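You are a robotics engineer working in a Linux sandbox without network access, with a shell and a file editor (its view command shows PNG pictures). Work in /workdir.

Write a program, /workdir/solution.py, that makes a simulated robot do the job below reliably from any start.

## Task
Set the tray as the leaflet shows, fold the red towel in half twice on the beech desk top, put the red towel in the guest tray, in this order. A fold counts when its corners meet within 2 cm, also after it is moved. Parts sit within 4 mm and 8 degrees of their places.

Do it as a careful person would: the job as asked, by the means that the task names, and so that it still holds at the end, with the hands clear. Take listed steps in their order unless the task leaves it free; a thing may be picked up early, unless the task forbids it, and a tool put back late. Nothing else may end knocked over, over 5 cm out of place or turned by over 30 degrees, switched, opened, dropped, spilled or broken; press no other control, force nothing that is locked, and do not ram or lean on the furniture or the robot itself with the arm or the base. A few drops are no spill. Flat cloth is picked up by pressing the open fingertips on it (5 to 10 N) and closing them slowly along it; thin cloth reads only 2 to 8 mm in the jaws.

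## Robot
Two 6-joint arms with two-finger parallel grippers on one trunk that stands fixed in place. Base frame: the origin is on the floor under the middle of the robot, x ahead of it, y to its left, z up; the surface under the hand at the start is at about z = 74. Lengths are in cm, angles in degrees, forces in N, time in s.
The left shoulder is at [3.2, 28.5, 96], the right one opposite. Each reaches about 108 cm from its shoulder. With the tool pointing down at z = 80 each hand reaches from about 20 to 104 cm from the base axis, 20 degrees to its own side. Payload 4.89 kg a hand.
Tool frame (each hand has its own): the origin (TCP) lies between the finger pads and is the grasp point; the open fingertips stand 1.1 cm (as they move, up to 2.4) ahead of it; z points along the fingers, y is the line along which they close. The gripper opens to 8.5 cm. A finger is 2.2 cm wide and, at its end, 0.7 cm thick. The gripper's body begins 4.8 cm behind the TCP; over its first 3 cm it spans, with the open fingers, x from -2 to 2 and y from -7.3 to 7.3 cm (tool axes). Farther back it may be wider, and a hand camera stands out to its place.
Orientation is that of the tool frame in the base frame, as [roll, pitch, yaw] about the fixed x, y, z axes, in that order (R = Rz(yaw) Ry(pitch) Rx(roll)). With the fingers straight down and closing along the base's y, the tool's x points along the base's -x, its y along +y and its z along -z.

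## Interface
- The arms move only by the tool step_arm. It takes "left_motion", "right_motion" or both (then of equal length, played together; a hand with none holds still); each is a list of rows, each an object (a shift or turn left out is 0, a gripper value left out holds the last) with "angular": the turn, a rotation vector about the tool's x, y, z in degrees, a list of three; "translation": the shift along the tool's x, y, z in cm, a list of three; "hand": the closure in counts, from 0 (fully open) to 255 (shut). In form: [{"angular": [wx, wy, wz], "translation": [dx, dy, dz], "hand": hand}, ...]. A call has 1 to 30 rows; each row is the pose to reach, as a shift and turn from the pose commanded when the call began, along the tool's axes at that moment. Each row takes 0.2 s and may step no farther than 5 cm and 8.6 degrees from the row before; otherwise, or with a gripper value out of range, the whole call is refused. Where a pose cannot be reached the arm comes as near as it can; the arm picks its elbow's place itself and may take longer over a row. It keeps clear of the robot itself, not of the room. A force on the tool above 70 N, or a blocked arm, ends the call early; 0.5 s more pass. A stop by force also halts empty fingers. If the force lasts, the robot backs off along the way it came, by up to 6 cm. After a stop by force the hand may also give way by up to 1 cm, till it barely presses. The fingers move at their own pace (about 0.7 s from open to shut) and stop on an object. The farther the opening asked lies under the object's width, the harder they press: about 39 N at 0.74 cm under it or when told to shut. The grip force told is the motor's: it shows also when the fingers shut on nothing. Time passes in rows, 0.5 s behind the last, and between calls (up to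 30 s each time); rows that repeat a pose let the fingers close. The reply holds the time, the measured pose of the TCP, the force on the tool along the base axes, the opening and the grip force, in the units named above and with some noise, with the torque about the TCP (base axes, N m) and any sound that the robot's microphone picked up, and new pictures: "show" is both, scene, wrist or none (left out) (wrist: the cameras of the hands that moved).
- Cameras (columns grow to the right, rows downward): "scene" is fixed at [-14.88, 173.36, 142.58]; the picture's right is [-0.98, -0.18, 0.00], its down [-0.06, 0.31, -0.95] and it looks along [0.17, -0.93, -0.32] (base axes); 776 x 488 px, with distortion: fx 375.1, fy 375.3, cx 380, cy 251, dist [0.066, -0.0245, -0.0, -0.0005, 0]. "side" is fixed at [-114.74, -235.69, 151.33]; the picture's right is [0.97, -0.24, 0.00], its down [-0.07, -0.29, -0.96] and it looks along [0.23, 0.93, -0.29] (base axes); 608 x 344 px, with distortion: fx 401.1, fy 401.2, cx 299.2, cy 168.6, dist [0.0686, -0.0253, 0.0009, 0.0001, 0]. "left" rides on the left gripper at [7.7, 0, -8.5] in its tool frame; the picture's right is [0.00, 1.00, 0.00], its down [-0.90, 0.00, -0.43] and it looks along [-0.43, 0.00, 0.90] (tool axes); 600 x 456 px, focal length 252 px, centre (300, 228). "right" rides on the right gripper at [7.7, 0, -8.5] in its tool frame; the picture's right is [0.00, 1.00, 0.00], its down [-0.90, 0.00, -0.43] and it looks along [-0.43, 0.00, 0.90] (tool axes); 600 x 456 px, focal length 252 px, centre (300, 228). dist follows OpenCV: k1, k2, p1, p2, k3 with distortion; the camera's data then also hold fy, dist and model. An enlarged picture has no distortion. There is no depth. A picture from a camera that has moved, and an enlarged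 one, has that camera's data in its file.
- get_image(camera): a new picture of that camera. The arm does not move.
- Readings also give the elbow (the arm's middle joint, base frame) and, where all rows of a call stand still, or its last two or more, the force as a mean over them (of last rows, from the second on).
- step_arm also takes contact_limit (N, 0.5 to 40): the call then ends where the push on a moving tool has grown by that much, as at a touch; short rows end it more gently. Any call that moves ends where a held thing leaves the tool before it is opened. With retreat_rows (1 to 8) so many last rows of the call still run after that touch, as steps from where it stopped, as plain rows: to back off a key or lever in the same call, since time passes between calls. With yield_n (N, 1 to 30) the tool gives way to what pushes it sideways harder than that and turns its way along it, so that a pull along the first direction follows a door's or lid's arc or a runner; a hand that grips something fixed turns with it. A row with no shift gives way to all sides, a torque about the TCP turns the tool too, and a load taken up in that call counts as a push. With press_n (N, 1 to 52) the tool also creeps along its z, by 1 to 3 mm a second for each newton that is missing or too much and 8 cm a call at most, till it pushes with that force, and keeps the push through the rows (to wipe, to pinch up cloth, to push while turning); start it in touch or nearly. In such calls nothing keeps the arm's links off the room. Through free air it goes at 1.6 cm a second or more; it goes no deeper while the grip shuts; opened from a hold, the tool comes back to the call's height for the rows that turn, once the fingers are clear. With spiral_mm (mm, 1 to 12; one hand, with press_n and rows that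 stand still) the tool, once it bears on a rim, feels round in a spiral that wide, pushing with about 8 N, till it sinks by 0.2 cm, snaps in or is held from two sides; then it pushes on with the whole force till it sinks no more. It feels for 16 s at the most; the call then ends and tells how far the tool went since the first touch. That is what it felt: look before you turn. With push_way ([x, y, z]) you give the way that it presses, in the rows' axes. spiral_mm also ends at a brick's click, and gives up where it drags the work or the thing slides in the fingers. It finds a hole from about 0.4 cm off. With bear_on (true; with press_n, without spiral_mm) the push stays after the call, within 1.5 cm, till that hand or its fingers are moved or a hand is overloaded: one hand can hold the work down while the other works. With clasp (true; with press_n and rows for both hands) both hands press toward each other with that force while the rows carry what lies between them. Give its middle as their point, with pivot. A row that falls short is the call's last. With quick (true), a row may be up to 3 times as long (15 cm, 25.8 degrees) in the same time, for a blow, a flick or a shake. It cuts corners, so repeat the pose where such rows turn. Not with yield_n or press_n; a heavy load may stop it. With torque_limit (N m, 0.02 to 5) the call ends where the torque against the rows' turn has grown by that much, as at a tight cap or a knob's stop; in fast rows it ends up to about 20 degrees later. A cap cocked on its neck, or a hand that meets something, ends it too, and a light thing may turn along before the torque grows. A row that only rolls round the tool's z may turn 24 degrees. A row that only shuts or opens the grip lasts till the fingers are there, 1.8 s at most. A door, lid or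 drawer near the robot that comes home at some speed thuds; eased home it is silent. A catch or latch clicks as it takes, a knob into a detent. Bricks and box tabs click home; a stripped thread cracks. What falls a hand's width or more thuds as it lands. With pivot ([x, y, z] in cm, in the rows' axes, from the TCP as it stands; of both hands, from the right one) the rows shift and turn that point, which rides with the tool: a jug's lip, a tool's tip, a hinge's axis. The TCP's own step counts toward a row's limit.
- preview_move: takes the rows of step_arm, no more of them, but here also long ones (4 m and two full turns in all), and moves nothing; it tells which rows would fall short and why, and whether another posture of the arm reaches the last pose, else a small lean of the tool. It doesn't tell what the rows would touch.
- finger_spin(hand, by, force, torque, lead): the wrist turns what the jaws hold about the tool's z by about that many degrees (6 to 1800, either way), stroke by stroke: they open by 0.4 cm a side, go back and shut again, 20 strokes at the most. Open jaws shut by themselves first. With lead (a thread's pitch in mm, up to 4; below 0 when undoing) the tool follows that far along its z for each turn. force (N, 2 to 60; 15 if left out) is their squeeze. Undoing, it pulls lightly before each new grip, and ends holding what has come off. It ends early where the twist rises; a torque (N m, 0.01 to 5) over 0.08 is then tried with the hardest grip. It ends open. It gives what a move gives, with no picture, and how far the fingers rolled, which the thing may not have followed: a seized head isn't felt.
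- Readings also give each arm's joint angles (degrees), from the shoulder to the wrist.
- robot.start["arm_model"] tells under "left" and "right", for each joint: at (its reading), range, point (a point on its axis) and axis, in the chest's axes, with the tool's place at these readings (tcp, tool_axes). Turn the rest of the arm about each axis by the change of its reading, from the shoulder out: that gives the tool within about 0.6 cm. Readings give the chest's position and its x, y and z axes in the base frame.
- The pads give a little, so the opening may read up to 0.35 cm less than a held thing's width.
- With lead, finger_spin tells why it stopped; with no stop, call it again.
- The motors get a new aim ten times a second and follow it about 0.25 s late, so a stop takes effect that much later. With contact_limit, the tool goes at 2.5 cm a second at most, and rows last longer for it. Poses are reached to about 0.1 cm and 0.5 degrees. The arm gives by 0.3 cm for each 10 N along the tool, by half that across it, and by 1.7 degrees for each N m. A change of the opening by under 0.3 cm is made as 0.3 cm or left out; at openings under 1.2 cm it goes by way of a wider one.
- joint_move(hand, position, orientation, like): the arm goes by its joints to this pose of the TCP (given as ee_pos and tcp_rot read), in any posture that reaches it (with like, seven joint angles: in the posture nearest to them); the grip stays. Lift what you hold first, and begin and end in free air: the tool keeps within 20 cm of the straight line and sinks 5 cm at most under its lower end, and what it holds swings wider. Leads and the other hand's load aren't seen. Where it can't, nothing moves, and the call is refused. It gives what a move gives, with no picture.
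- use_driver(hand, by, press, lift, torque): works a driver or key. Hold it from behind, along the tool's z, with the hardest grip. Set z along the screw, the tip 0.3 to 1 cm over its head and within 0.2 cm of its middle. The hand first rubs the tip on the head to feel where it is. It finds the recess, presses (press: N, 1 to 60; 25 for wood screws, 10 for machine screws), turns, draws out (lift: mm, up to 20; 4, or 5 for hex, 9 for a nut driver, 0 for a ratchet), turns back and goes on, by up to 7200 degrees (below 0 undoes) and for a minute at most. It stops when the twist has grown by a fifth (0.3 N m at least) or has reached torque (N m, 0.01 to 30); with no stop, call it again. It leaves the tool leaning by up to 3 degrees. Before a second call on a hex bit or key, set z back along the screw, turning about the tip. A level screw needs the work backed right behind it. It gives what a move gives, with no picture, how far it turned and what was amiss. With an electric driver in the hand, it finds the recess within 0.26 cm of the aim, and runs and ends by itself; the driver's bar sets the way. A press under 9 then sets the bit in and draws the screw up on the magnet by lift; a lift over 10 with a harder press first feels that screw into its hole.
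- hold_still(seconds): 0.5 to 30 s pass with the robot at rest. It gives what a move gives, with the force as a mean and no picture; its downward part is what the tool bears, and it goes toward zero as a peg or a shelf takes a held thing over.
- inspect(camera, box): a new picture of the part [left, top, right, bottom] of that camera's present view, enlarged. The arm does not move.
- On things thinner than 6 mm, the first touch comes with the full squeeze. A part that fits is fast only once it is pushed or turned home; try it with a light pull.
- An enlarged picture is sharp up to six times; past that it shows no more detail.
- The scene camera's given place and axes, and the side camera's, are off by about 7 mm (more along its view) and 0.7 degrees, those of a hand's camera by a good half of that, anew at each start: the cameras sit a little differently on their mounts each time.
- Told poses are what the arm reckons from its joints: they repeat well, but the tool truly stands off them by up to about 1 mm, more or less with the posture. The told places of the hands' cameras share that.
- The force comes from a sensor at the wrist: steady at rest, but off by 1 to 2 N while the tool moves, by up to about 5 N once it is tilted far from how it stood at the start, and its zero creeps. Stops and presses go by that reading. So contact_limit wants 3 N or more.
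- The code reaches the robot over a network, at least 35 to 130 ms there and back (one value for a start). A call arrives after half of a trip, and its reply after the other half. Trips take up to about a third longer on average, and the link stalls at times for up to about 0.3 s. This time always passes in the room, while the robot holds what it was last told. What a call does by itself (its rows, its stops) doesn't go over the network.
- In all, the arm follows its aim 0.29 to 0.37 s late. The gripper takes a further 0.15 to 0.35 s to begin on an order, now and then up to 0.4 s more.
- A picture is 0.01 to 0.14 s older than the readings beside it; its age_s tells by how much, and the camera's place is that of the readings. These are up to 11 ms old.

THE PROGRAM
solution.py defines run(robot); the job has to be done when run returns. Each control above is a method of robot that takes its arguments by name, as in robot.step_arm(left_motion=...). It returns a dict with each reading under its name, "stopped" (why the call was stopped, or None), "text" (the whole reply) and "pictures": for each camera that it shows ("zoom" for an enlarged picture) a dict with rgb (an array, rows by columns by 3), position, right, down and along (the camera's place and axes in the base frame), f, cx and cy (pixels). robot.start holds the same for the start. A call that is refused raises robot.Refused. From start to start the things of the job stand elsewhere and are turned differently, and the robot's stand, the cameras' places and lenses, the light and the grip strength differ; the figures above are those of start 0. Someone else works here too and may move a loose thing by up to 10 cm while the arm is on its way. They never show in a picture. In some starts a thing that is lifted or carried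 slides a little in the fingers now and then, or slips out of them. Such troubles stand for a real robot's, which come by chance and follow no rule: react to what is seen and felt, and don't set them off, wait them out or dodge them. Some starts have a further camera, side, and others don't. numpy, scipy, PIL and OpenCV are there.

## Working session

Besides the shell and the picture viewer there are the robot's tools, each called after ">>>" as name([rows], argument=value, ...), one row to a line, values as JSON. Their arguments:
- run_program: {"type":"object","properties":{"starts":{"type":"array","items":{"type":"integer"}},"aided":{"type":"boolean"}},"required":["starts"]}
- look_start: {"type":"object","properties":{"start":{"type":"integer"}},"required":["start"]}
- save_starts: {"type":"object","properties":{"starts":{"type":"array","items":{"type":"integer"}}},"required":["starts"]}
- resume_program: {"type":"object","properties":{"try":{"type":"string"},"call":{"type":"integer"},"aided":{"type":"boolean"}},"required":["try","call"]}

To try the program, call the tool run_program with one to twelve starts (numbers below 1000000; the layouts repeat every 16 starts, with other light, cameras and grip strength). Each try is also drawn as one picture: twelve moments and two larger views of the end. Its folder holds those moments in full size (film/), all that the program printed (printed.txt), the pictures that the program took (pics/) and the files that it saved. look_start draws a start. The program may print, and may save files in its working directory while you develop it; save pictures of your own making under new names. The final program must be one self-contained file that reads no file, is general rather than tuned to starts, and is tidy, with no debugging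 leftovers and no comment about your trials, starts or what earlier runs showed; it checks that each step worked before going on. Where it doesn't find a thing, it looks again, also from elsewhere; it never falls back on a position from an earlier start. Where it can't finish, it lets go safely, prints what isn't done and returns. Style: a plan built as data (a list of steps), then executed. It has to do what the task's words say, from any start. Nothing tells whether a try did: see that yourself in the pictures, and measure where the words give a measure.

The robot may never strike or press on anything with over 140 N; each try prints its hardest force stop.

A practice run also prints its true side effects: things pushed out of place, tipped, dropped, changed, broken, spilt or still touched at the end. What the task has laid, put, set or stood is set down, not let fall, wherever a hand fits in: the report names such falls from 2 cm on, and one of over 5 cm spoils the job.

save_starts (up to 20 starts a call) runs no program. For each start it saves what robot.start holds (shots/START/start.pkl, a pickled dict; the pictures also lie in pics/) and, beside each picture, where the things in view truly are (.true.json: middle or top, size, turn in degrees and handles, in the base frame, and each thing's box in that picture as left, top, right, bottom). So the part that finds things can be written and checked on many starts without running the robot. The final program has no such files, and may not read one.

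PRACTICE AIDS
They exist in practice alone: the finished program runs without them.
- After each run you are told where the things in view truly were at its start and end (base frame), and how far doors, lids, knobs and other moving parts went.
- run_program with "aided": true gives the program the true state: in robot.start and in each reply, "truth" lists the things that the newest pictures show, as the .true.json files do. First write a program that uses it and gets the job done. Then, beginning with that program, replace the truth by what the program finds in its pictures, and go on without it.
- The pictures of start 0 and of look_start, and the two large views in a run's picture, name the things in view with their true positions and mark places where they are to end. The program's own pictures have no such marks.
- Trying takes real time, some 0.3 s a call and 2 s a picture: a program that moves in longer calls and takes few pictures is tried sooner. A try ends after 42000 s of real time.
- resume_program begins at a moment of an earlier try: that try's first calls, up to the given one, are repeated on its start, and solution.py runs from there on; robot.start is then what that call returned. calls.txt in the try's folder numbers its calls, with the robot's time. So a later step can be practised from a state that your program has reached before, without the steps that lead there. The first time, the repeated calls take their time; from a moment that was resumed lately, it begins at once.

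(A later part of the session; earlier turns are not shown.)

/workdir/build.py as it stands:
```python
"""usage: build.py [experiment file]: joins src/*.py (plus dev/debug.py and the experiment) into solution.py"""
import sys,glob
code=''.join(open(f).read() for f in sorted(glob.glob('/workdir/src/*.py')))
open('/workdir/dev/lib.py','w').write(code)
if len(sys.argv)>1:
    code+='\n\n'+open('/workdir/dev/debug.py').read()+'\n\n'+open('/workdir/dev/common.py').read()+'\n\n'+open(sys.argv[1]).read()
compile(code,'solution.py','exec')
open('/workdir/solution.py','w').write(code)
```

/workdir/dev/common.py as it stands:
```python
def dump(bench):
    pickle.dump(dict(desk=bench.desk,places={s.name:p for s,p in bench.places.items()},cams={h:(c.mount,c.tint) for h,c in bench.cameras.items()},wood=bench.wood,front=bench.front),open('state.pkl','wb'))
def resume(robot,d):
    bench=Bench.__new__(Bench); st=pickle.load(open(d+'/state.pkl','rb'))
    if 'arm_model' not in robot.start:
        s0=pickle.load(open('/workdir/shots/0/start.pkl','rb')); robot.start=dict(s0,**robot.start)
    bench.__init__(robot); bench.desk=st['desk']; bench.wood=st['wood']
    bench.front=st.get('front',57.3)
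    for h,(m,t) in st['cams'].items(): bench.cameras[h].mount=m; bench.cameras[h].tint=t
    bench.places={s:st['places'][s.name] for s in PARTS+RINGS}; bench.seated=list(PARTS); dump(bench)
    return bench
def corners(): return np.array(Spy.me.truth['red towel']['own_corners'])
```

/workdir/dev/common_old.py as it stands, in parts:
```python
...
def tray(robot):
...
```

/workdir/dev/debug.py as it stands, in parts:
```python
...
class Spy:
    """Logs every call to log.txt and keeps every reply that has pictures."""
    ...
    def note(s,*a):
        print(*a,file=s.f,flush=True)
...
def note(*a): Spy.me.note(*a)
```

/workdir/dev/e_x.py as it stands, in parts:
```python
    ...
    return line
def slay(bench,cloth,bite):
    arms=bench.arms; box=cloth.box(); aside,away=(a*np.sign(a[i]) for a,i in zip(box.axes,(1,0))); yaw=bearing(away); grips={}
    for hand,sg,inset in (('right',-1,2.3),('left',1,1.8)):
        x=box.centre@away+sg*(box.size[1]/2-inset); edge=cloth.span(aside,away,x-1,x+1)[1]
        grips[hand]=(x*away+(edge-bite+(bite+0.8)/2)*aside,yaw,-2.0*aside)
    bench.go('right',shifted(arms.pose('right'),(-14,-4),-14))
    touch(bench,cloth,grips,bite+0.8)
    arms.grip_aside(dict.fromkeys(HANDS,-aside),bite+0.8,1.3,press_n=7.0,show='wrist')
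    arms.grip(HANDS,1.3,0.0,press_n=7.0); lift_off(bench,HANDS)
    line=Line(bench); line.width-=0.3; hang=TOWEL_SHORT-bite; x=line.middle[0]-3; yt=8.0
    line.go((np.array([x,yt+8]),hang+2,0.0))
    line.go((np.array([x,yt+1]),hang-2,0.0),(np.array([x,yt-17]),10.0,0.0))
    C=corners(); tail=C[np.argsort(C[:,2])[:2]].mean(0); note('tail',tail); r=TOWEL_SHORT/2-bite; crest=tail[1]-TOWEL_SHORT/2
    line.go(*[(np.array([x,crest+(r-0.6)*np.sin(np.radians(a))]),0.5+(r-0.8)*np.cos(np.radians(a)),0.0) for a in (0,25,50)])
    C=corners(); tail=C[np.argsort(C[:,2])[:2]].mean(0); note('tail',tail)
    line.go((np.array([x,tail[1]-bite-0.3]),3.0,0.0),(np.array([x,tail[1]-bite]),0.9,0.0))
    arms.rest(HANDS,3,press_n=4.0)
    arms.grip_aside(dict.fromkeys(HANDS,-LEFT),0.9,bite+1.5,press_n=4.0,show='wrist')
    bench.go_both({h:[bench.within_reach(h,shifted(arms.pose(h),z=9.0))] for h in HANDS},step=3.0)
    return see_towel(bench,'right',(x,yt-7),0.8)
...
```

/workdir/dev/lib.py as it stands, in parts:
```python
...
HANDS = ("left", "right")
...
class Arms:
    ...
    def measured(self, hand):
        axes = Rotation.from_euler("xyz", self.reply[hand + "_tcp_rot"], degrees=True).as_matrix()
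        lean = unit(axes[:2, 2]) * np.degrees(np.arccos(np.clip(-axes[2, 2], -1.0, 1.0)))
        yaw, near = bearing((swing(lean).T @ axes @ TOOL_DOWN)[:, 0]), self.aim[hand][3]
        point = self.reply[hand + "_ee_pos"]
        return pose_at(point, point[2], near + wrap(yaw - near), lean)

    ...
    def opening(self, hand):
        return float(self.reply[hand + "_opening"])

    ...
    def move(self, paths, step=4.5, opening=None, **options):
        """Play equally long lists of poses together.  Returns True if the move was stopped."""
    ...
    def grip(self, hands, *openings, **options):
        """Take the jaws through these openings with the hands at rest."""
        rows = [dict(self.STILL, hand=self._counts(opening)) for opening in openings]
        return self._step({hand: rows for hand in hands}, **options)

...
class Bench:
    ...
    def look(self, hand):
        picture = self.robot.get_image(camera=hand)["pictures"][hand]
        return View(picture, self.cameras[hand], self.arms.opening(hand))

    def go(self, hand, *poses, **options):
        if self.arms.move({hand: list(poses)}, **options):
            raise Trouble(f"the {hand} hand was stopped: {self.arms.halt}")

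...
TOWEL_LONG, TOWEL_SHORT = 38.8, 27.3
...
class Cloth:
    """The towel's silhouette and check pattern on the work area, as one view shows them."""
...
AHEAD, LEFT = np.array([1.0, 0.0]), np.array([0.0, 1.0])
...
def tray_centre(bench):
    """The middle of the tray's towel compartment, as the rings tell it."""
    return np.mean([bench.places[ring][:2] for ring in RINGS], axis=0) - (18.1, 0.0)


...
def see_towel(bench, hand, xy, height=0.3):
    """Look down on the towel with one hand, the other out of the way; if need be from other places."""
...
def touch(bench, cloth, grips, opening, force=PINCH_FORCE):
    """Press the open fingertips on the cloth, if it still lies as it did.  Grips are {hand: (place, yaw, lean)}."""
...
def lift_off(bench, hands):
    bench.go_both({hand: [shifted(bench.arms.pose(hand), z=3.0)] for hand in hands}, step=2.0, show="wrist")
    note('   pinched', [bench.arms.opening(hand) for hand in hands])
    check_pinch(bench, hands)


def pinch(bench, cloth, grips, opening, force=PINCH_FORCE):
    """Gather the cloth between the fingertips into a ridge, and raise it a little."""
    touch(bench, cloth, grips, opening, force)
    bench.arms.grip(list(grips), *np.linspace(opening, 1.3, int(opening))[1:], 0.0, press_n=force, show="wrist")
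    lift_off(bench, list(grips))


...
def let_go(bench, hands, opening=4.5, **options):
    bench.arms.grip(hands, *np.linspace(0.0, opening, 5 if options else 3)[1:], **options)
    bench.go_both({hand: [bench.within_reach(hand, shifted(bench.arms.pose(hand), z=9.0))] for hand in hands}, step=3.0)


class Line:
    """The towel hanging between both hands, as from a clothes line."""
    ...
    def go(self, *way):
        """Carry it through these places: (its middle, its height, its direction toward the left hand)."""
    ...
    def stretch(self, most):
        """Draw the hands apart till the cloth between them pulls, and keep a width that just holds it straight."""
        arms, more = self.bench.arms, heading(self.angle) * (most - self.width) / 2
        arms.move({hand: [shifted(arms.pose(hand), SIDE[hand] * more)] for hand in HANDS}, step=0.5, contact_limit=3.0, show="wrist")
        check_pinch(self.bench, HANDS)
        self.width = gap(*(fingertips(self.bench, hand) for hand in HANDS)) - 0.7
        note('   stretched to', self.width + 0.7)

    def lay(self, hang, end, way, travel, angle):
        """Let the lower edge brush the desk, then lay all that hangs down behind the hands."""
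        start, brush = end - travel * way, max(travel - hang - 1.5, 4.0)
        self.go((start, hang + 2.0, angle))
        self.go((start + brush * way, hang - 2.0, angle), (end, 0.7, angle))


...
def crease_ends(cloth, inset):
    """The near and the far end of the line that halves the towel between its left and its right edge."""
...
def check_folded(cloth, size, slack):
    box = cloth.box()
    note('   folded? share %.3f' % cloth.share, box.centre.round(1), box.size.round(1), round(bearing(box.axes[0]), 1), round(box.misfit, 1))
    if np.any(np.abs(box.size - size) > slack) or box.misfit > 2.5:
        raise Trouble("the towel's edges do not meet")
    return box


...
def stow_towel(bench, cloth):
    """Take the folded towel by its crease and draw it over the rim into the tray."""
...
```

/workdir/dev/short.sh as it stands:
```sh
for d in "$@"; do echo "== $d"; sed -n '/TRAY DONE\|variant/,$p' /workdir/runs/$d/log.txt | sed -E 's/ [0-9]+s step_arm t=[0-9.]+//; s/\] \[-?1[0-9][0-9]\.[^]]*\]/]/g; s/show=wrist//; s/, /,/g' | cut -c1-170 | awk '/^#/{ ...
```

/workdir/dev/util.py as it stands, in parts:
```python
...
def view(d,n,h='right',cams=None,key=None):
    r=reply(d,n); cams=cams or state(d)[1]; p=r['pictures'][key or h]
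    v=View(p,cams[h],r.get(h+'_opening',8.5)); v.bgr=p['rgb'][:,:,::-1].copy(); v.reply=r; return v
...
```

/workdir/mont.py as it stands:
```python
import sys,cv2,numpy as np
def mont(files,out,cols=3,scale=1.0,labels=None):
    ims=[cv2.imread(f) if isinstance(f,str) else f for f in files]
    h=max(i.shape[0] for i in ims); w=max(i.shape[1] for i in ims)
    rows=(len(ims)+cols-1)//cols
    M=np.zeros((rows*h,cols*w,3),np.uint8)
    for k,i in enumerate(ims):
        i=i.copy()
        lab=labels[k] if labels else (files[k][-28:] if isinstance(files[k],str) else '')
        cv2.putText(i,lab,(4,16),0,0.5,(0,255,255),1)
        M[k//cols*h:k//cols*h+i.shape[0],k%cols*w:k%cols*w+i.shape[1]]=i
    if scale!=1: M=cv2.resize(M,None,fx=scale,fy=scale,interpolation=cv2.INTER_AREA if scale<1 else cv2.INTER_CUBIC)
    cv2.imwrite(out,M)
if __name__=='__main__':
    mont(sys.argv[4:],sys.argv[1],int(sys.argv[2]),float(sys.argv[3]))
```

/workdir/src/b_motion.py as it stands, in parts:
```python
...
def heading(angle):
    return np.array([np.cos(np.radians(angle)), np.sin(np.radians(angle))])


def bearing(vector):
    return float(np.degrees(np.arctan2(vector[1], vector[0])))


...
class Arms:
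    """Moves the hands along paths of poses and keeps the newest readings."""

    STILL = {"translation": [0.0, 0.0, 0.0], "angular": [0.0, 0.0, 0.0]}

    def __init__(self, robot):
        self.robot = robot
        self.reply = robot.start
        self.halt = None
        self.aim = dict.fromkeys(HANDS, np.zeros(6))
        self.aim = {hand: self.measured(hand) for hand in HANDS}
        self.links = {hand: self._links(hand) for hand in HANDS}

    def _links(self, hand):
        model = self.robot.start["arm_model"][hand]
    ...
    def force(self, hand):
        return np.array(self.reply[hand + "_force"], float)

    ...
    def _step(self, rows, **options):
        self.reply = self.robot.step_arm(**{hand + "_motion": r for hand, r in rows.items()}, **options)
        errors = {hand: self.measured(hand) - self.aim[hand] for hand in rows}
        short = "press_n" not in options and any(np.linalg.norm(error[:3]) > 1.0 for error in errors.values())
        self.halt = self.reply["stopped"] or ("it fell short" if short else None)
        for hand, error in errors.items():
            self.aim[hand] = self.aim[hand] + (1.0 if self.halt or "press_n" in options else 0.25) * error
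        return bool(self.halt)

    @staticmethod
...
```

```bash
cd /workdir; sh dev/short.sh 019_start63 020_start63
```

```text
== 019_start63
variant 0
#1 1s get_image camera=right TEXT taken towel [[69.2,-9.9,74.1],[68.5,17.8,74.1],[68.3,17.4,74.6],[70.0,-10.1,74.8]] 0.5 76.2
#2 | l13 [70.49,3.84,76.88] F[-0.1,0.0,0.7] o6.51 | r13 [86.17,4.23,76.74] F[0.2,0.1,-0.1] o6.51 pinch at right [86.4 4.2] changed 0.01 pinch at left [71.3 3.9] changed 0.01
#3 | l4 [71.04,3.84,76.18] F[-3.6,0.1,13.0] o6.69 | r4 [86.25,4.3,75.93] F[-2.5,-0.6,15.3] o6.69 press_n=16.0
#4 | l6 [71.12,3.74,76.83] F[0.9,-3.5,17.6] o1.23 | r6 [86.37,4.25,76.64] F[-0.1,-0.8,16.5] o0.63 press_n=16.0 towel [[69.7,-7.6,74.1],[69.3,15.4,74.1],[68.9,14.6,74.6],[70.6,-7.9,74.4]] 0.41 77.1
#5 | l3 [71.0,3.91,78.78] F[-0.2,0.0,-0.2] o1.20 | r3 [86.26,4.18,78.55] F[0.4,-0.4,-0.7] o0.33 towel [[70.3,-7.9,74.1],[69.0,15.6,74.2],[68.3,14.2,74.7],[71.0,-7.9,74.5]] 0.41 78.8

== 020_start63
variant 1
#1 1s get_image camera=right TEXT taken towel [[69.2,-9.9,74.1],[68.5,17.8,74.1],[68.3,17.4,74.6],[70.0,-10.1,74.8]] 0.5 76.2
#2 | r6 [59.81,-2.64,98.05] F[0.3,-0.1,0.0] o8.52 
#3 | l12 [85.63,16.32,77.0] F[0.0,0.1,0.7] o4.65 | r12 [70.15,15.87,77.25] F[0.4,0.4,-0.3] o4.65 pinch at right [70.8 15.8] changed 0.02 pinch at left [85.7 16.2] changed 0.03
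#4 | l4 [85.63,16.3,76.23] F[-0.2,0.3,4.3] o4.65 | r4 [70.46,15.83,76.45] F[-1.6,-0.6,5.8] o4.65 press_n=7.0
#5 | l4 [85.63,16.29,76.22] F[-1.7,0.5,8.2] o4.65 | r4 [70.46,15.84,76.45] F[-0.9,-1.2,5.9] o4.65 press_n=7.0
#6 | l8 [85.74,14.73,76.55] F[-0.5,2.1,7.5] o1.23 | r8 [70.5,14.25,76.74] F[1.6,2.3,7.1] o1.23 press_n=7.0 towel [[69.0,-9.7,74.1],[68.9,14.6,74.1],[68.7,14.9,75.2],[69.9,-10.0,74.6]] 0.45 76.2
#7 | l2 [85.69,14.67,76.56] F[0.9,1.0,7.1] o0.72 | r2 [70.5,14.22,76.75] F[0.2,0.6,7.3] o0.75 press_n=7.0
#8 | l3 [85.67,14.64,79.24] F[-0.1,-0.1,0.1] o0.69 | r3 [70.44,14.18,79.42] F[0.8,0.1,-0.2] o0.72 towel [[70.7,-9.6,74.1],[68.8,14.5,76.8],[69.0,14.8,78.1],[71.6,-9.8,74.6]] 0.42 78.7 pinched [0.69,0.72]
#9 | l11 [82.67,16.04,101.64] F[0.2,0.0,0.5] o0.69 | r11 [67.62,15.93,101.9] F[0.7,0.1,-0.6] o0.72 towel [[70.3,15.0,74.9],[66.0,16.5,99.2],[66.2,16.6,100.6],[70.6,14.4,75.4]] 0.09 101.2
#10 | l13 [82.29,-8.85,86.31] F[-0.1,0.6,0.4] o0.69 | r13 [67.41,-9.04,86.43] F[0.7,0.5,-0.6] o0.72 towel [[72.0,8.8,74.7],[66.0,-8.5,83.6],[66.1,-8.4,85.0],[71.9,7.6,74.2]] 0.33 85.9tail [71.95 8.2 74.45]
#11 | l6 [82.56,1.65,82.61] F[-0.2,0.0,0.8] o0.69 | r6 [67.58,1.63,82.78] F[0.9,0.1,-0.3] o0.72 towel [[72.2,9.2,74.6],[66.0,2.1,80.1],[66.2,2.3,81.4],[72.0,8.0,74.1]] 0.26 82.1tail [72.1 8.6 74.35]
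#12 | l4 [82.48,4.84,77.22] F[-0.1,0.1,0.9] o0.69 | r4 [67.59,4.78,77.43] F[0.5,0.3,-0.3] o0.72 towel [[72.2,9.2,74.6],[66.0,5.3,74.7],[66.1,5.5,76.1],[72.0,8.0,74.1]] 0.25 76.8
#13 | l3 [82.49,4.82,77.06] F[0.1,0.1,1.9] o0.69 | r3 [67.77,4.83,76.91] F[0.3,0.4,0.2] o0.72 press_n=4.0
#14 | l10 [82.57,6.98,76.55] F[0.0,-0.4,1.2] o5.28 | r10 [67.94,7.03,76.42] F[0.2,-0.6,1.8] o5.37 press_n=4.0 towel [[72.3,9.3,74.5],[66.1,7.2,74.1],[66.0,7.1,75.3],[72.0,8.1,74.1]] 0.27 76.4
#15 | l5 [82.57,7.01,85.56] F[0.4,-0.1,0.4] o5.28 | r5 [67.99,6.99,85.38] F[0.3,0.2,-0.6] o5.37 
#16 | l12 [62.0,41.96,101.99] F[0.0,-0.3,0.6] o8.52 | r12 [74.25,0.04,111.86] F[0.3,0.1,-0.5] o8.52 towel [[72.3,9.3,74.5],[66.0,7.2,74.1],[66.0,7.0,75.2],[72.0,8.1,74.1]] 0.27 76.4
#17 346s inspect camera=right box=[195,84,419,254] TRUTH [[72.3,9.3,74.5],[66.0,7.2,74.1],[66.0,7.0,75.2],[72.0,8.1,74.1]] all 6.74
```

```bash
cd /workdir/dev; grep -o "TEXT.*" ../runs/019_start63/log.txt | cut -c1-300; python3 - <<'EOF'
from util import *
d='/workdir/runs/020_start63'; ims=[];lab=[]
for n,h in ((6,'right'),(8,'right'),(8,'left'),(9,'right'),(10,'right'),(10,'left'),(12,'right'),(14,'right')):
    ims.append(view(d,n,h).bgr); lab.append('%d %s'%(n,h))
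ims.append(view(d,17,'right',key='zoom').bgr); lab.append('end')
mont(ims,'/workdir/view/a.png',3,1.0,lab)
EOF
```

```text
TEXT taken
```

View /workdir/view/a.png

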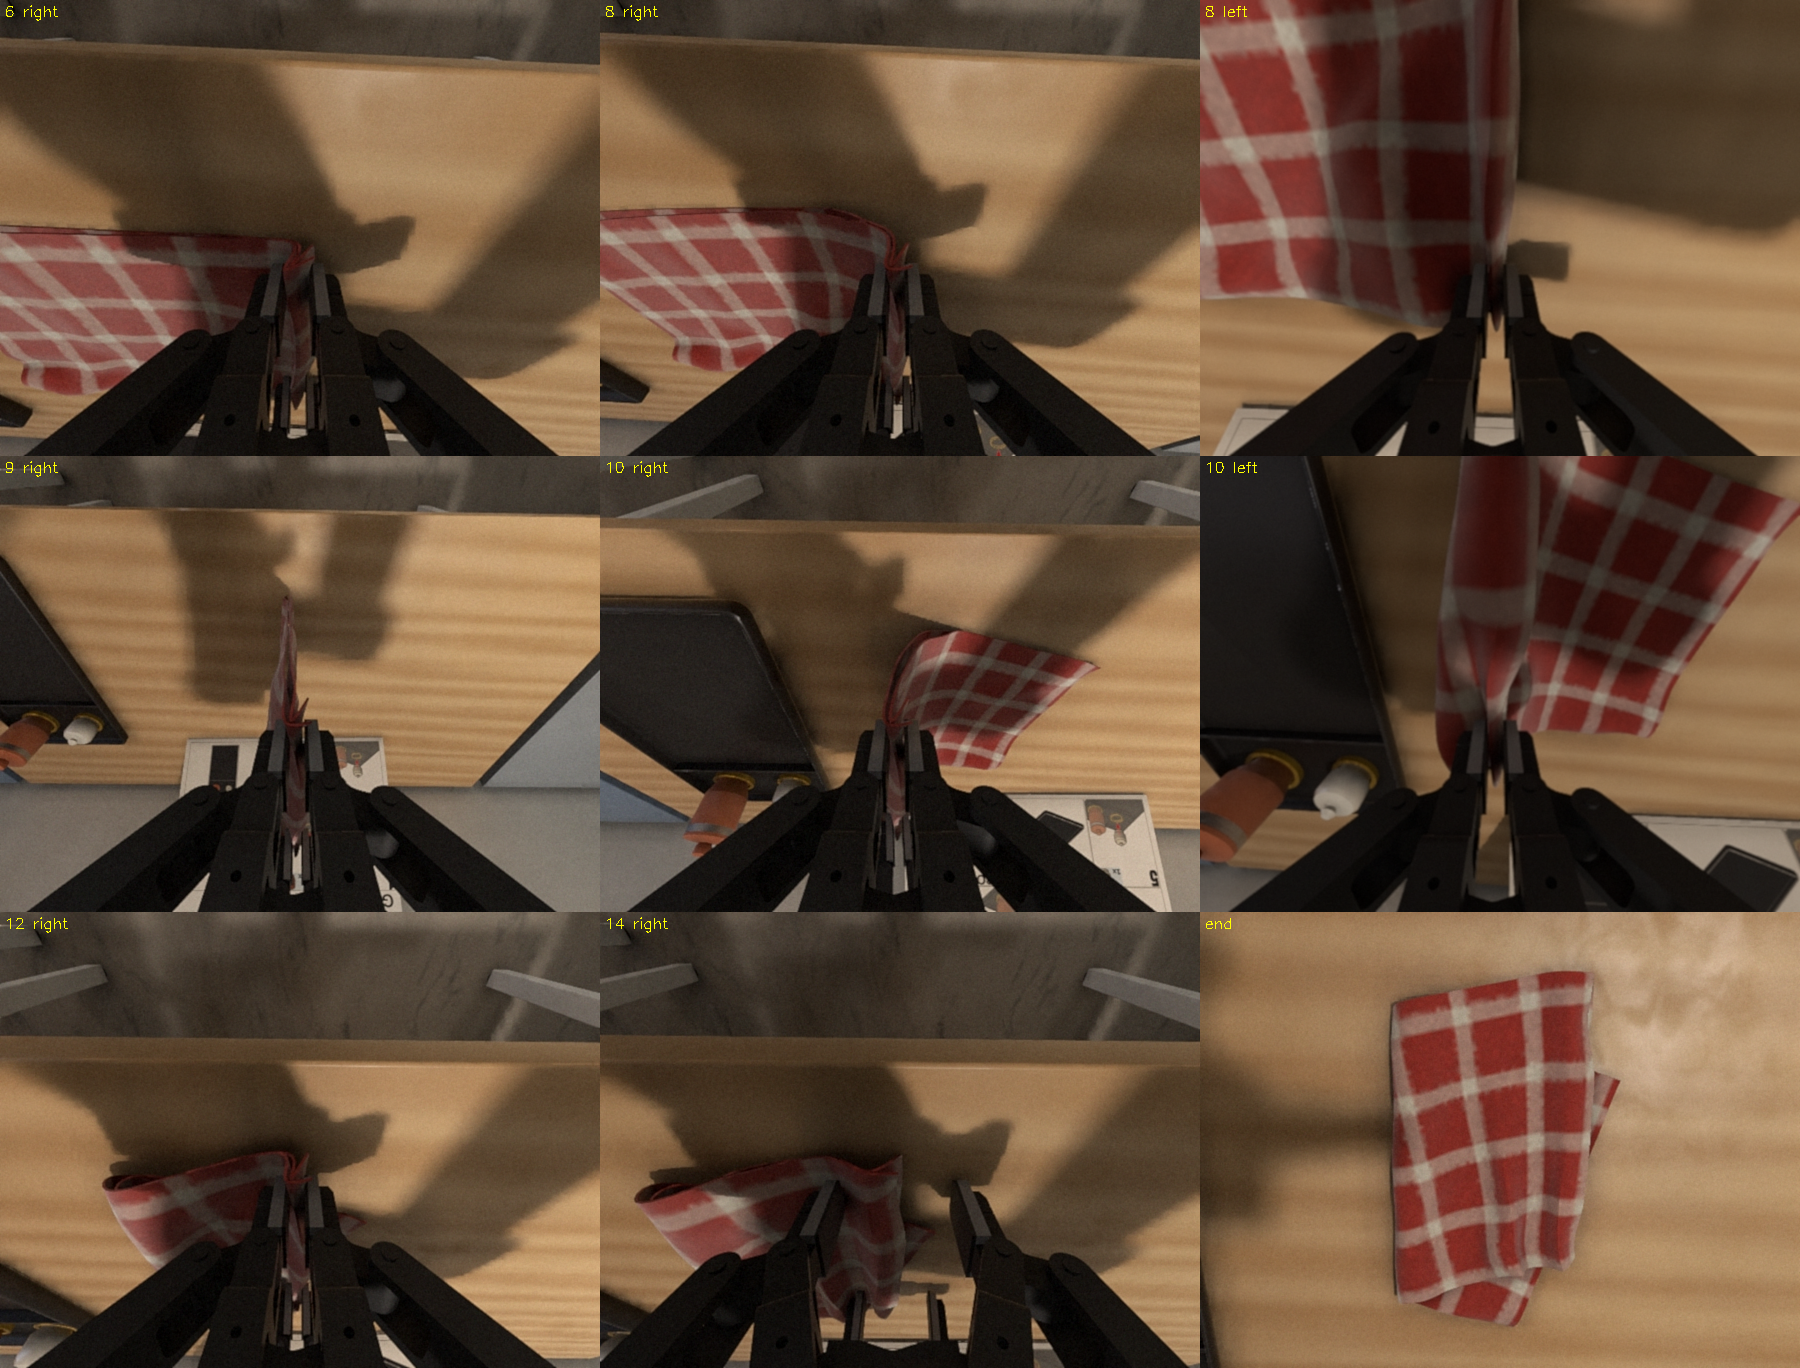

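```bash
cd /workdir && python3 - <<'EOF'
p='src/b_motion.py'; s=open(p).read()
s=s.replace('''        return bool(self.halt)
''','''            if "press_n" in options:
                self.aim[hand][2] -= self.GIVE * max(self.force(hand)[2], 0.0)
        return bool(self.halt)
''')
s=s.replace('''"angular": [0.0, 0.0, 0.0]}

    def __init__''','''"angular": [0.0, 0.0, 0.0]}
    GIVE = 0.055  # how far the told pose lies under the measured one for each newton of push

    def __init__''')
open(p,'w').write(s)
p='dev/e_x.py'; s=open(p).read()
s=s[:s.index('def slay')]+'''def fold2(bench,cloth,force,opening,shift):
    near,far=crease_ends(cloth,1.6); yaw=bearing(far-near); near=near+0.7*heading(yaw); tray=tray_centre(bench)
    pinch(bench,cloth,{'right':(far+shift*LEFT,yaw,(0,0)),'left':(near+shift*LEFT,yaw,(0,0))},opening,force)
    line=Line(bench); line.width-=0.3; line.go((line.middle,TOWEL_SHORT/2+0.5,line.angle)); line.stretch(line.width+3.0)
    line.lay(TOWEL_SHORT/2-opening/2+0.7,np.array([tray[0],max(tray[1]+20.0,-19.0)]),-LEFT,24.0,180.0)
    let_go(bench,HANDS,4.0)
    cloth=see_towel(bench,"right",(tray[0],tray[1]+17.0),0.8); check_folded(cloth,(TOWEL_LONG/2,TOWEL_SHORT/2),3.0)
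    return cloth
def run(robot):
    robot=Spy(robot); bench=resume(robot,'/workdir/runs/015_start63')
    k=int(os.getcwd().split('/')[-1][:3])-21; note('variant',k)
    cloth=Cloth(bench,bench.look('right'),0.4)
    try:
        if k==0: stow_towel(bench,fold2(bench,cloth,16.0,6.5,0.5))
        if k==1: fold2(bench,cloth,26.0,5.5,0.5)
    except Trouble as t: note('FAILED',t)
'''
open(p,'w').write(s)
EOF
python3 build.py dev/e_x.py
```

```text
(no output)
```

>>> resume_program(try="015_start63", call=115, aided=true)

```text
start 63: the program ran to its end; ended at 341 s after 13 calls; force stops 0; side effects: none; picture: runs/021_start63/film.png
truly, at the start (base frame, cm): clay cup middle [91.0, -3.0, 77.6], turned -171.0 degrees; tea strainer middle [77.9, -11.0, 76.4], turned -62.0 degrees; clay lid middle [81.6, 0.2, 75.5], turned 166.0 degrees; sugar pot middle [86.2, -14.9, 76.8], turned 110.0 degrees; red towel middle [87.2, 31.9, 75.6], its own corners [[81.0, 31.4, 74.8], [84.6, 22.3, 74.1], [100.3, 44.0, 74.1], [87.1, 48.8, 74.1]], 37% lying open; beech desk top top [92.8, 4.0, 74.0], turned -90.0 degrees; guest tray top [79.0, -30.5, 74.5], turned -90.0 degrees; guest tray middle [84.6, -30.5, 75.0], turned -90.0 degrees
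truly, at the end (base frame, cm): clay cup middle [97.1, -35.1, 78.1], turned -171.0 degrees; tea strainer middle [97.2, -35.1, 80.1], turned -61.0 degrees; clay lid middle [97.3, -35.2, 83.4], turned 165.0 degrees; sugar pot middle [97.0, -25.5, 77.3], turned 96.0 degrees; red towel middle [80.5, -3.8, 74.6], its own corners [[75.8, -0.1, 74.1], [78.9, 8.2, 74.1], [68.8, 0.0, 74.9], [69.8, 1.5, 74.3]], 33% lying open; beech desk top top [92.8, 4.0, 74.0], turned -90.0 degrees; guest tray top [79.0, -30.5, 74.5], turned -90.0 degrees; guest tray middle [84.6, -30.5, 75.0], turned -90.0 degrees
```

>>> resume_program(try="015_start63", call=115, aided=true)

```text
start 63: the program ran to its end; ended at 336 s after 13 calls; force stops 0; side effects: none; picture: runs/022_start63/film.png
truly, at the start (base frame, cm): clay cup middle [91.0, -3.0, 77.6], turned -171.0 degrees; tea strainer middle [77.9, -11.0, 76.4], turned -62.0 degrees; clay lid middle [81.6, 0.2, 75.5], turned 166.0 degrees; sugar pot middle [86.2, -14.9, 76.8], turned 110.0 degrees; red towel middle [87.2, 31.9, 75.6], its own corners [[81.0, 31.4, 74.8], [84.6, 22.3, 74.1], [100.3, 44.0, 74.1], [87.1, 48.8, 74.1]], 37% lying open; beech desk top top [92.8, 4.0, 74.0], turned -90.0 degrees; guest tray top [79.0, -30.5, 74.5], turned -90.0 degrees; guest tray middle [84.6, -30.5, 75.0], turned -90.0 degrees
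truly, at the end (base frame, cm): clay cup middle [97.1, -35.1, 78.1], turned -171.0 degrees; tea strainer middle [97.2, -35.1, 80.1], turned -61.0 degrees; clay lid middle [97.3, -35.2, 83.4], turned 165.0 degrees; sugar pot middle [97.0, -25.5, 77.3], turned 96.0 degrees; red towel middle [80.5, -4.0, 74.7], its own corners [[77.8, -2.9, 74.1], [78.8, 7.9, 74.1], [68.7, -0.1, 74.9], [69.7, 1.2, 74.6]], 32% lying open; beech desk top top [92.8, 4.0, 74.0], turned -90.0 degrees; guest tray top [79.0, -30.5, 74.5], turned -90.0 degrees; guest tray middle [84.6, -30.5, 75.0], turned -90.0 degrees
```

```bash
cd /workdir; sh dev/short.sh 021_start63 022_start63
```

```text
== 021_start63
variant 0
#1 1s get_image camera=right TEXT taken towel [[69.2,-9.9,74.1],[68.5,17.8,74.1],[68.3,17.4,74.6],[70.0,-10.1,74.8]] 0.5 76.2
#2 | l13 [70.44,4.35,76.95] F[-0.2,-0.2,0.7] o6.51 | r13 [86.08,4.76,76.8] F[0.1,0.4,0.0] o6.51 pinch at right [86.4 4.7] changed 0.01 pinch at left [71.2 4.4] changed 0.01
#3 | l4 [70.99,4.34,76.2] F[-3.5,0.6,12.5] o6.69 | r4 [86.34,4.74,75.92] F[-3.3,-1.6,13.8] o6.72 press_n=16.0
#4 | l6 [71.0,4.37,76.77] F[-4.1,0.6,22.2] o1.32 | r6 [86.37,4.72,76.66] F[0.5,-0.7,16.6] o0.63 press_n=16.0 towel [[69.7,-7.9,74.1],[68.9,15.1,74.1],[68.7,14.8,74.4],[70.6,-8.2,74.5]] 0.41 76.9
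#5 | l3 [70.93,4.41,78.94] F[-0.1,0.2,0.2] o1.29 | r3 [86.28,4.69,78.66] F[0.5,0.3,-0.6] o0.39 towel [[69.7,-7.9,74.1],[69.4,15.7,74.1],[69.0,14.6,74.7],[70.4,-8.0,74.5]] 0.42 78.6 pinched [0.39,1.29]
#6 | l6 [71.06,4.46,91.03] F[-0.3,0.1,-0.1] o1.29 | r6 [86.16,4.46,90.55] F[0.4,0.0,-0.8] o0.39 towel [[73.7,0.5,74.1],[76.7,11.7,74.1],[68.9,5.5,78.2],[69.7,3.3,76.6]] 0.14 90.3
#7 | l4 [70.54,4.48,91.08] F[0.8,-0.4,0.2] o1.29 | r4 [86.7,4.5,90.55] F[-0.8,-0.2,-0.4] o0.39 contact_limit=3.0 STOP stopped in row 4 (right hand): the force on the too towel [[74.3,0.8,74.1],[77.8,11.6,74.1],[68.8,6.0,78.5],[69.7,2.6,76.6]] 0.14 90.4 stretch
#8 | l5 [70.2,13.6,89.7] F[0.3,-0.6,0.2] o1.29 | r5 [85.68,13.15,89.73] F[0.4,-0.6,-0.8] o0.39 towel [[76.9,3.3,74.1],[78.0,12.8,74.1],[68.9,14.7,77.0],[70.6,13.2,75.2]] 0.15 89.7
#9 | l12 [70.94,-10.38,77.3] F[-0.2,0.2,0.6] o1.29 | r12 [86.4,-10.3,77.34] F[0.0,1.0,4.2] o0.39 towel [[75.8,-0.1,74.1],[79.0,8.1,74.1],[68.9,-0.1,74.7],[69.8,1.5,74.4]] 0.29 78.2
#10 | l2 [70.97,-10.38,77.3] F[0.2,0.5,0.7] o3.96 | r2 [86.4,-10.31,77.33] F[0.0,-0.5,-0.3] o3.99 
#11 | l5 [70.98,-10.36,86.31] F[0.1,-0.3,-0.2] o3.96 | r5 [86.39,-10.35,86.16] F[0.4,-0.3,-0.4] o3.99 
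#12 | l14 [61.95,42.02,101.93] F[-0.2,0.0,0.1] o8.49 | r14 [79.02,-13.48,111.89] F[0.1,-0.2,-0.1] o8.52 towel [[75.8,-0.1,74.1],[78.9,8.2,74.1],[68.8,0.0,74.9],[69.8,1.5,74.3]] 0.33 77.2
#13 325s inspect camera=right box=[250,73,470,241] TRUTH [[75.8,-0.1,74.1],[78.9,8.2,74.1],[68.8,0.0,74.9],[69.8,1.5,74.3]] all 13.03 folded? share 0.313 [79.4 -4.1] [20.3 16.8] 0.6 3.0FAILED the towel's edges do not meet

== 022_start63
variant 1
#1 1s get_image camera=right TEXT taken towel [[69.2,-9.9,74.1],[68.5,17.8,74.1],[68.3,17.4,74.6],[70.0,-10.1,74.8]] 0.5 76.2
#2 | l13 [70.37,4.39,77.12] F[0.0,-0.1,0.3] o5.52 | r13 [86.09,4.74,76.99] F[0.2,0.5,-0.3] o5.52 pinch at right [86.4 4.7] changed 0.01 pinch at left [71.2 4.4] changed 0.01
#3 | l4 [71.06,4.36,76.4] F[-3.7,0.6,18.9] o5.64 | r4 [86.33,4.77,76.18] F[-3.5,-0.9,20.2] o5.73 press_n=26.0
#4 | l5 [71.3,4.47,76.8] F[-0.1,3.6,28.4] o1.29 | r5 [86.5,4.67,76.66] F[1.8,-3.4,24.3] o0.39 press_n=26.0 towel [[69.7,-7.8,74.1],[69.7,15.8,74.1],[69.5,15.3,74.6],[70.6,-8.0,74.5]] 0.41 76.7
#5 | l3 [71.21,4.42,78.27] F[-0.3,0.2,-0.3] o1.23 | r3 [86.39,4.73,77.97] F[0.0,0.5,-0.5] o0.36 towel [[69.8,-7.8,74.1],[69.7,15.8,74.1],[69.2,14.7,74.7],[70.6,-8.1,74.5]] 0.42 77.8 pinched [0.36,1.23]
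#6 | l7 [71.49,4.48,90.9] F[-0.3,0.1,-0.1] o1.23 | r7 [86.35,4.46,90.41] F[0.5,0.2,-0.5] o0.36 towel [[74.0,0.5,74.1],[76.0,11.0,74.1],[69.3,7.9,78.8],[70.0,3.6,76.3]] 0.13 90.3
#7 | l4 [70.98,4.52,90.96] F[0.2,0.3,0.0] o1.20 | r4 [86.83,4.48,90.39] F[0.2,-0.2,-0.7] o0.36 contact_limit=3.0 STOP stopped in row 3 (left hand): the force on the tool towel [[74.7,0.4,74.1],[76.5,10.9,74.1],[69.2,7.3,78.6],[69.9,3.4,76.5]] 0.14 90.4 stretch
#8 | l5 [70.44,13.65,90.16] F[0.2,-0.5,0.3] o1.20 | r5 [85.54,13.13,90.2] F[0.3,-0.2,-0.6] o0.36 towel [[77.9,3.2,74.1],[77.2,13.5,74.1],[69.1,16.3,77.7],[71.2,13.2,75.6]] 0.16 89.9
#9 | l12 [70.97,-10.36,77.24] F[-0.5,0.0,0.7] o1.20 | r12 [86.23,-10.3,77.24] F[0.1,1.4,4.2] o0.39 towel [[77.8,-2.8,74.1],[79.2,7.8,74.1],[68.8,0.0,74.7],[69.7,1.3,74.6]] 0.28 77.8
#10 | l2 [70.99,-10.4,77.24] F[-0.1,0.3,0.4] o3.99 | r2 [86.25,-10.28,77.28] F[0.2,-0.2,0.0] o3.99 
#11 | l5 [70.99,-10.41,86.26] F[0.4,0.0,0.1] o3.99 | r5 [86.23,-10.27,86.05] F[0.5,0.1,-0.6] o3.99 
#12 | l14 [61.98,42.09,101.85] F[0.4,0.2,0.3] o8.49 | r14 [79.02,-13.32,111.88] F[0.3,-0.1,-0.6] o8.49 towel [[77.8,-2.9,74.1],[78.8,7.9,74.1],[68.7,-0.1,74.9],[69.7,1.2,74.6]] 0.32 77.4
#13 327s inspect camera=right box=[248,74,466,240] TRUTH [[77.8,-2.9,74.1],[78.8,7.9,74.1],[68.7,-0.1,74.9],[69.7,1.2,74.6]] all 12.91 folded? share 0.309 [79.4 -4.3] [20.3 16.6] 1.0 3.0FAILED the towel's edges do not meet
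```

```bash
cd /workdir/dev; python3 - <<'EOF'
from util import *
ims=[];lab=[]
for d,n,h in (('021',4,'left'),('021',5,'left'),('021',6,'left'),('022',5,'left'),('015',120,'left'),('020',8,'right')):
    im=view(f'/workdir/runs/{d}_start63',n,h).bgr[180:320,220:380]; im=cv2.resize(np.uint8(np.clip(255*(im/255.)**0.6,0,255)),None,fx=3,fy=3,interpolation=cv2.INTER_CUBIC); ims.append(im); lab.append('%s %d %s'%(d,n,h))
mont(ims,'/workdir/view/a.png',3,1.0,lab)
EOF
```

```text
(no output)
```

View /workdir/view/a.png

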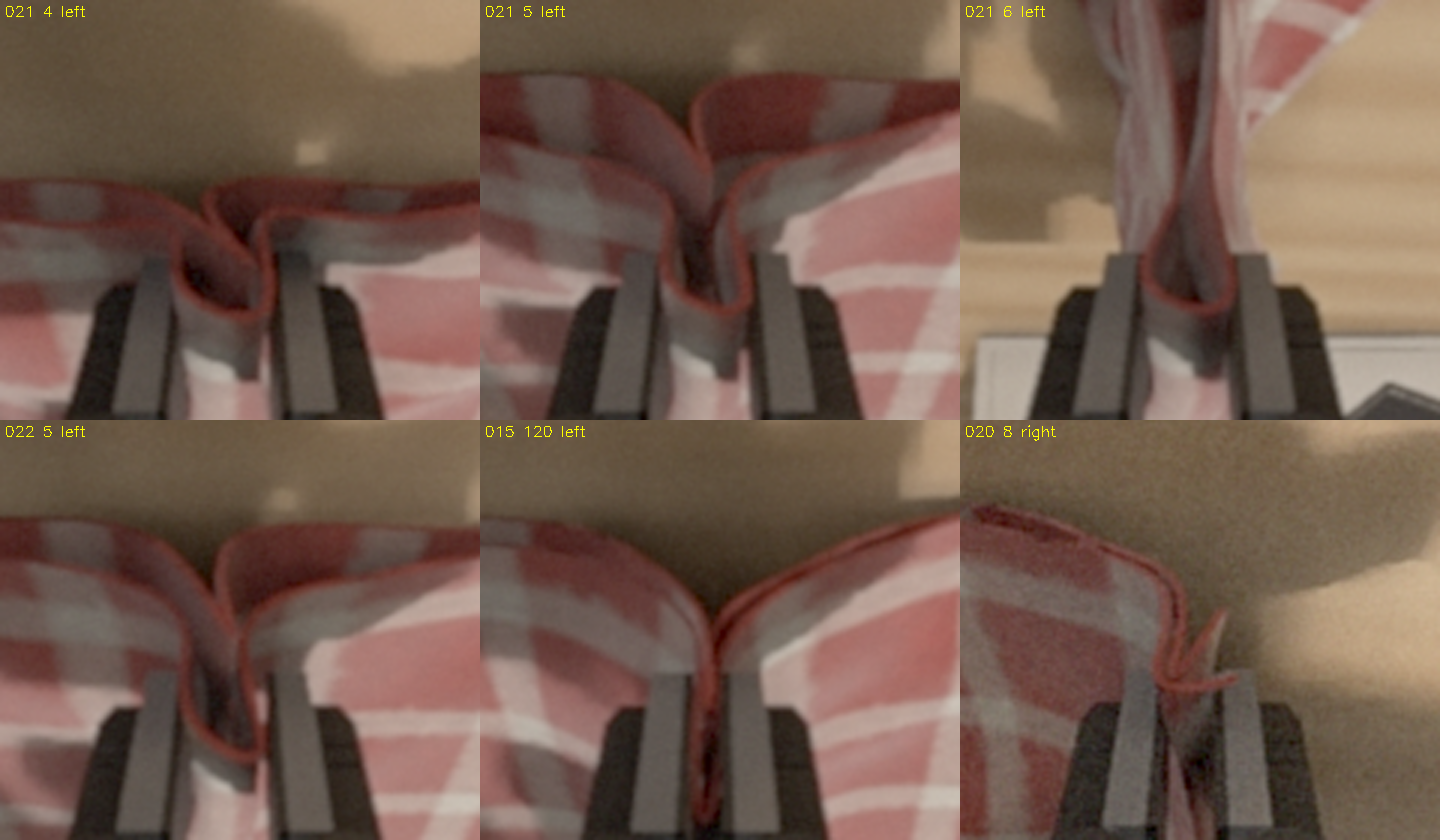

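```bash
cd /workdir && python3 - <<'EOF'
p='dev/e_x.py'; s=open(p).read()
s=s.replace("""    pinch(bench,cloth,{'right':(far+shift*LEFT,yaw,(0,0)),'left':(near+shift*LEFT,yaw,(0,0))},opening,force)
""","""    arms=bench.arms
    touch(bench,cloth,{'right':(far+shift*LEFT,yaw,(0,0)),'left':(near+shift*LEFT,yaw,(0,0))},opening,force)
    arms.grip(HANDS,*np.linspace(opening,1.5,6)[1:],0.0,press_n=force,show='wrist')
    for k in range(3):
        if arms.opening('left')<0.9: break
        p=arms.measured('left'); p[2]+=0.2; s=(1,-1,1)[k]
        arms.move({'left':[p]},opening=1.9)
        arms.move({'left':[p+np.array([0,0.5*s,0.3,0,0,-14*s])]},opening=1.9,show='wrist')
        arms.grip(['left'],0.0,show='wrist'); arms.move({'left':[p]})
    lift_off(bench,HANDS)
""")
s=s.replace("[:3])-21","[:3])-23").replace("fold2(bench,cloth,16.0,6.5,0.5)","fold2(bench,cloth,16.0,8.3,0.5)").replace("fold2(bench,cloth,26.0,5.5,0.5)","fold2(bench,cloth,12.0,7.3,0.5)")
open(p,'w').write(s)
EOF
python3 build.py dev/e_x.py
```

```text
(no output)
```

>>> resume_program(try="015_start63", call=115, aided=true)

```text
start 63: the program ran to its end; ended at 370 s after 27 calls; force stops 0; side effects: none; picture: runs/023_start63/film.png
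truly, at the start (base frame, cm): clay cup middle [91.0, -3.0, 77.6], turned -171.0 degrees; tea strainer middle [77.9, -11.0, 76.4], turned -62.0 degrees; clay lid middle [81.6, 0.2, 75.5], turned 166.0 degrees; sugar pot middle [86.2, -14.9, 76.8], turned 110.0 degrees; red towel middle [87.2, 31.9, 75.6], its own corners [[81.0, 31.4, 74.8], [84.6, 22.3, 74.1], [100.3, 44.0, 74.1], [87.1, 48.8, 74.1]], 37% lying open; beech desk top top [92.8, 4.0, 74.0], turned -90.0 degrees; guest tray top [79.0, -30.5, 74.5], turned -90.0 degrees; guest tray middle [84.6, -30.5, 75.0], turned -90.0 degrees
truly, at the end (base frame, cm): clay cup middle [97.1, -35.1, 78.1], turned -171.0 degrees; tea strainer middle [97.2, -35.1, 80.1], turned -61.0 degrees; clay lid middle [97.3, -35.2, 83.4], turned 165.0 degrees; sugar pot middle [97.0, -25.5, 77.3], turned 96.0 degrees; red towel middle [79.1, -29.6, 75.4], its own corners [[68.1, -27.0, 74.7], [69.8, -22.9, 74.6], [68.4, -25.1, 75.5], [70.3, -23.1, 74.6]], 23% lying open; beech desk top top [92.8, 4.0, 74.0], turned -90.0 degrees; guest tray top [79.0, -30.5, 74.5], turned -90.0 degrees; guest tray middle [84.6, -30.5, 75.0], turned -90.0 degrees
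```

>>> resume_program(try="015_start63", call=115, aided=true)

```text
start 63: the program ran to its end; ended at 352 s after 25 calls; force stops 0; side effects: none; picture: runs/024_start63/film.png
truly, at the start (base frame, cm): clay cup middle [91.0, -3.0, 77.6], turned -171.0 degrees; tea strainer middle [77.9, -11.0, 76.4], turned -62.0 degrees; clay lid middle [81.6, 0.2, 75.5], turned 166.0 degrees; sugar pot middle [86.2, -14.9, 76.8], turned 110.0 degrees; red towel middle [87.2, 31.9, 75.6], its own corners [[81.0, 31.4, 74.8], [84.6, 22.3, 74.1], [100.3, 44.0, 74.1], [87.1, 48.8, 74.1]], 37% lying open; beech desk top top [92.8, 4.0, 74.0], turned -90.0 degrees; guest tray top [79.0, -30.5, 74.5], turned -90.0 degrees; guest tray middle [84.6, -30.5, 75.0], turned -90.0 degrees
truly, at the end (base frame, cm): clay cup middle [97.1, -35.1, 78.1], turned -171.0 degrees; tea strainer middle [97.2, -35.1, 80.1], turned -61.0 degrees; clay lid middle [97.3, -35.2, 83.4], turned 165.0 degrees; sugar pot middle [97.0, -25.5, 77.3], turned 96.0 degrees; red towel middle [80.4, -3.7, 75.1], its own corners [[78.2, -1.9, 74.1], [75.3, 4.8, 74.1], [69.2, -0.1, 74.9], [69.5, 1.4, 74.5]], 29% lying open; beech desk top top [92.8, 4.0, 74.0], turned -90.0 degrees; guest tray top [79.0, -30.5, 74.5], turned -90.0 degrees; guest tray middle [84.6, -30.5, 75.0], turned -90.0 degrees
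```

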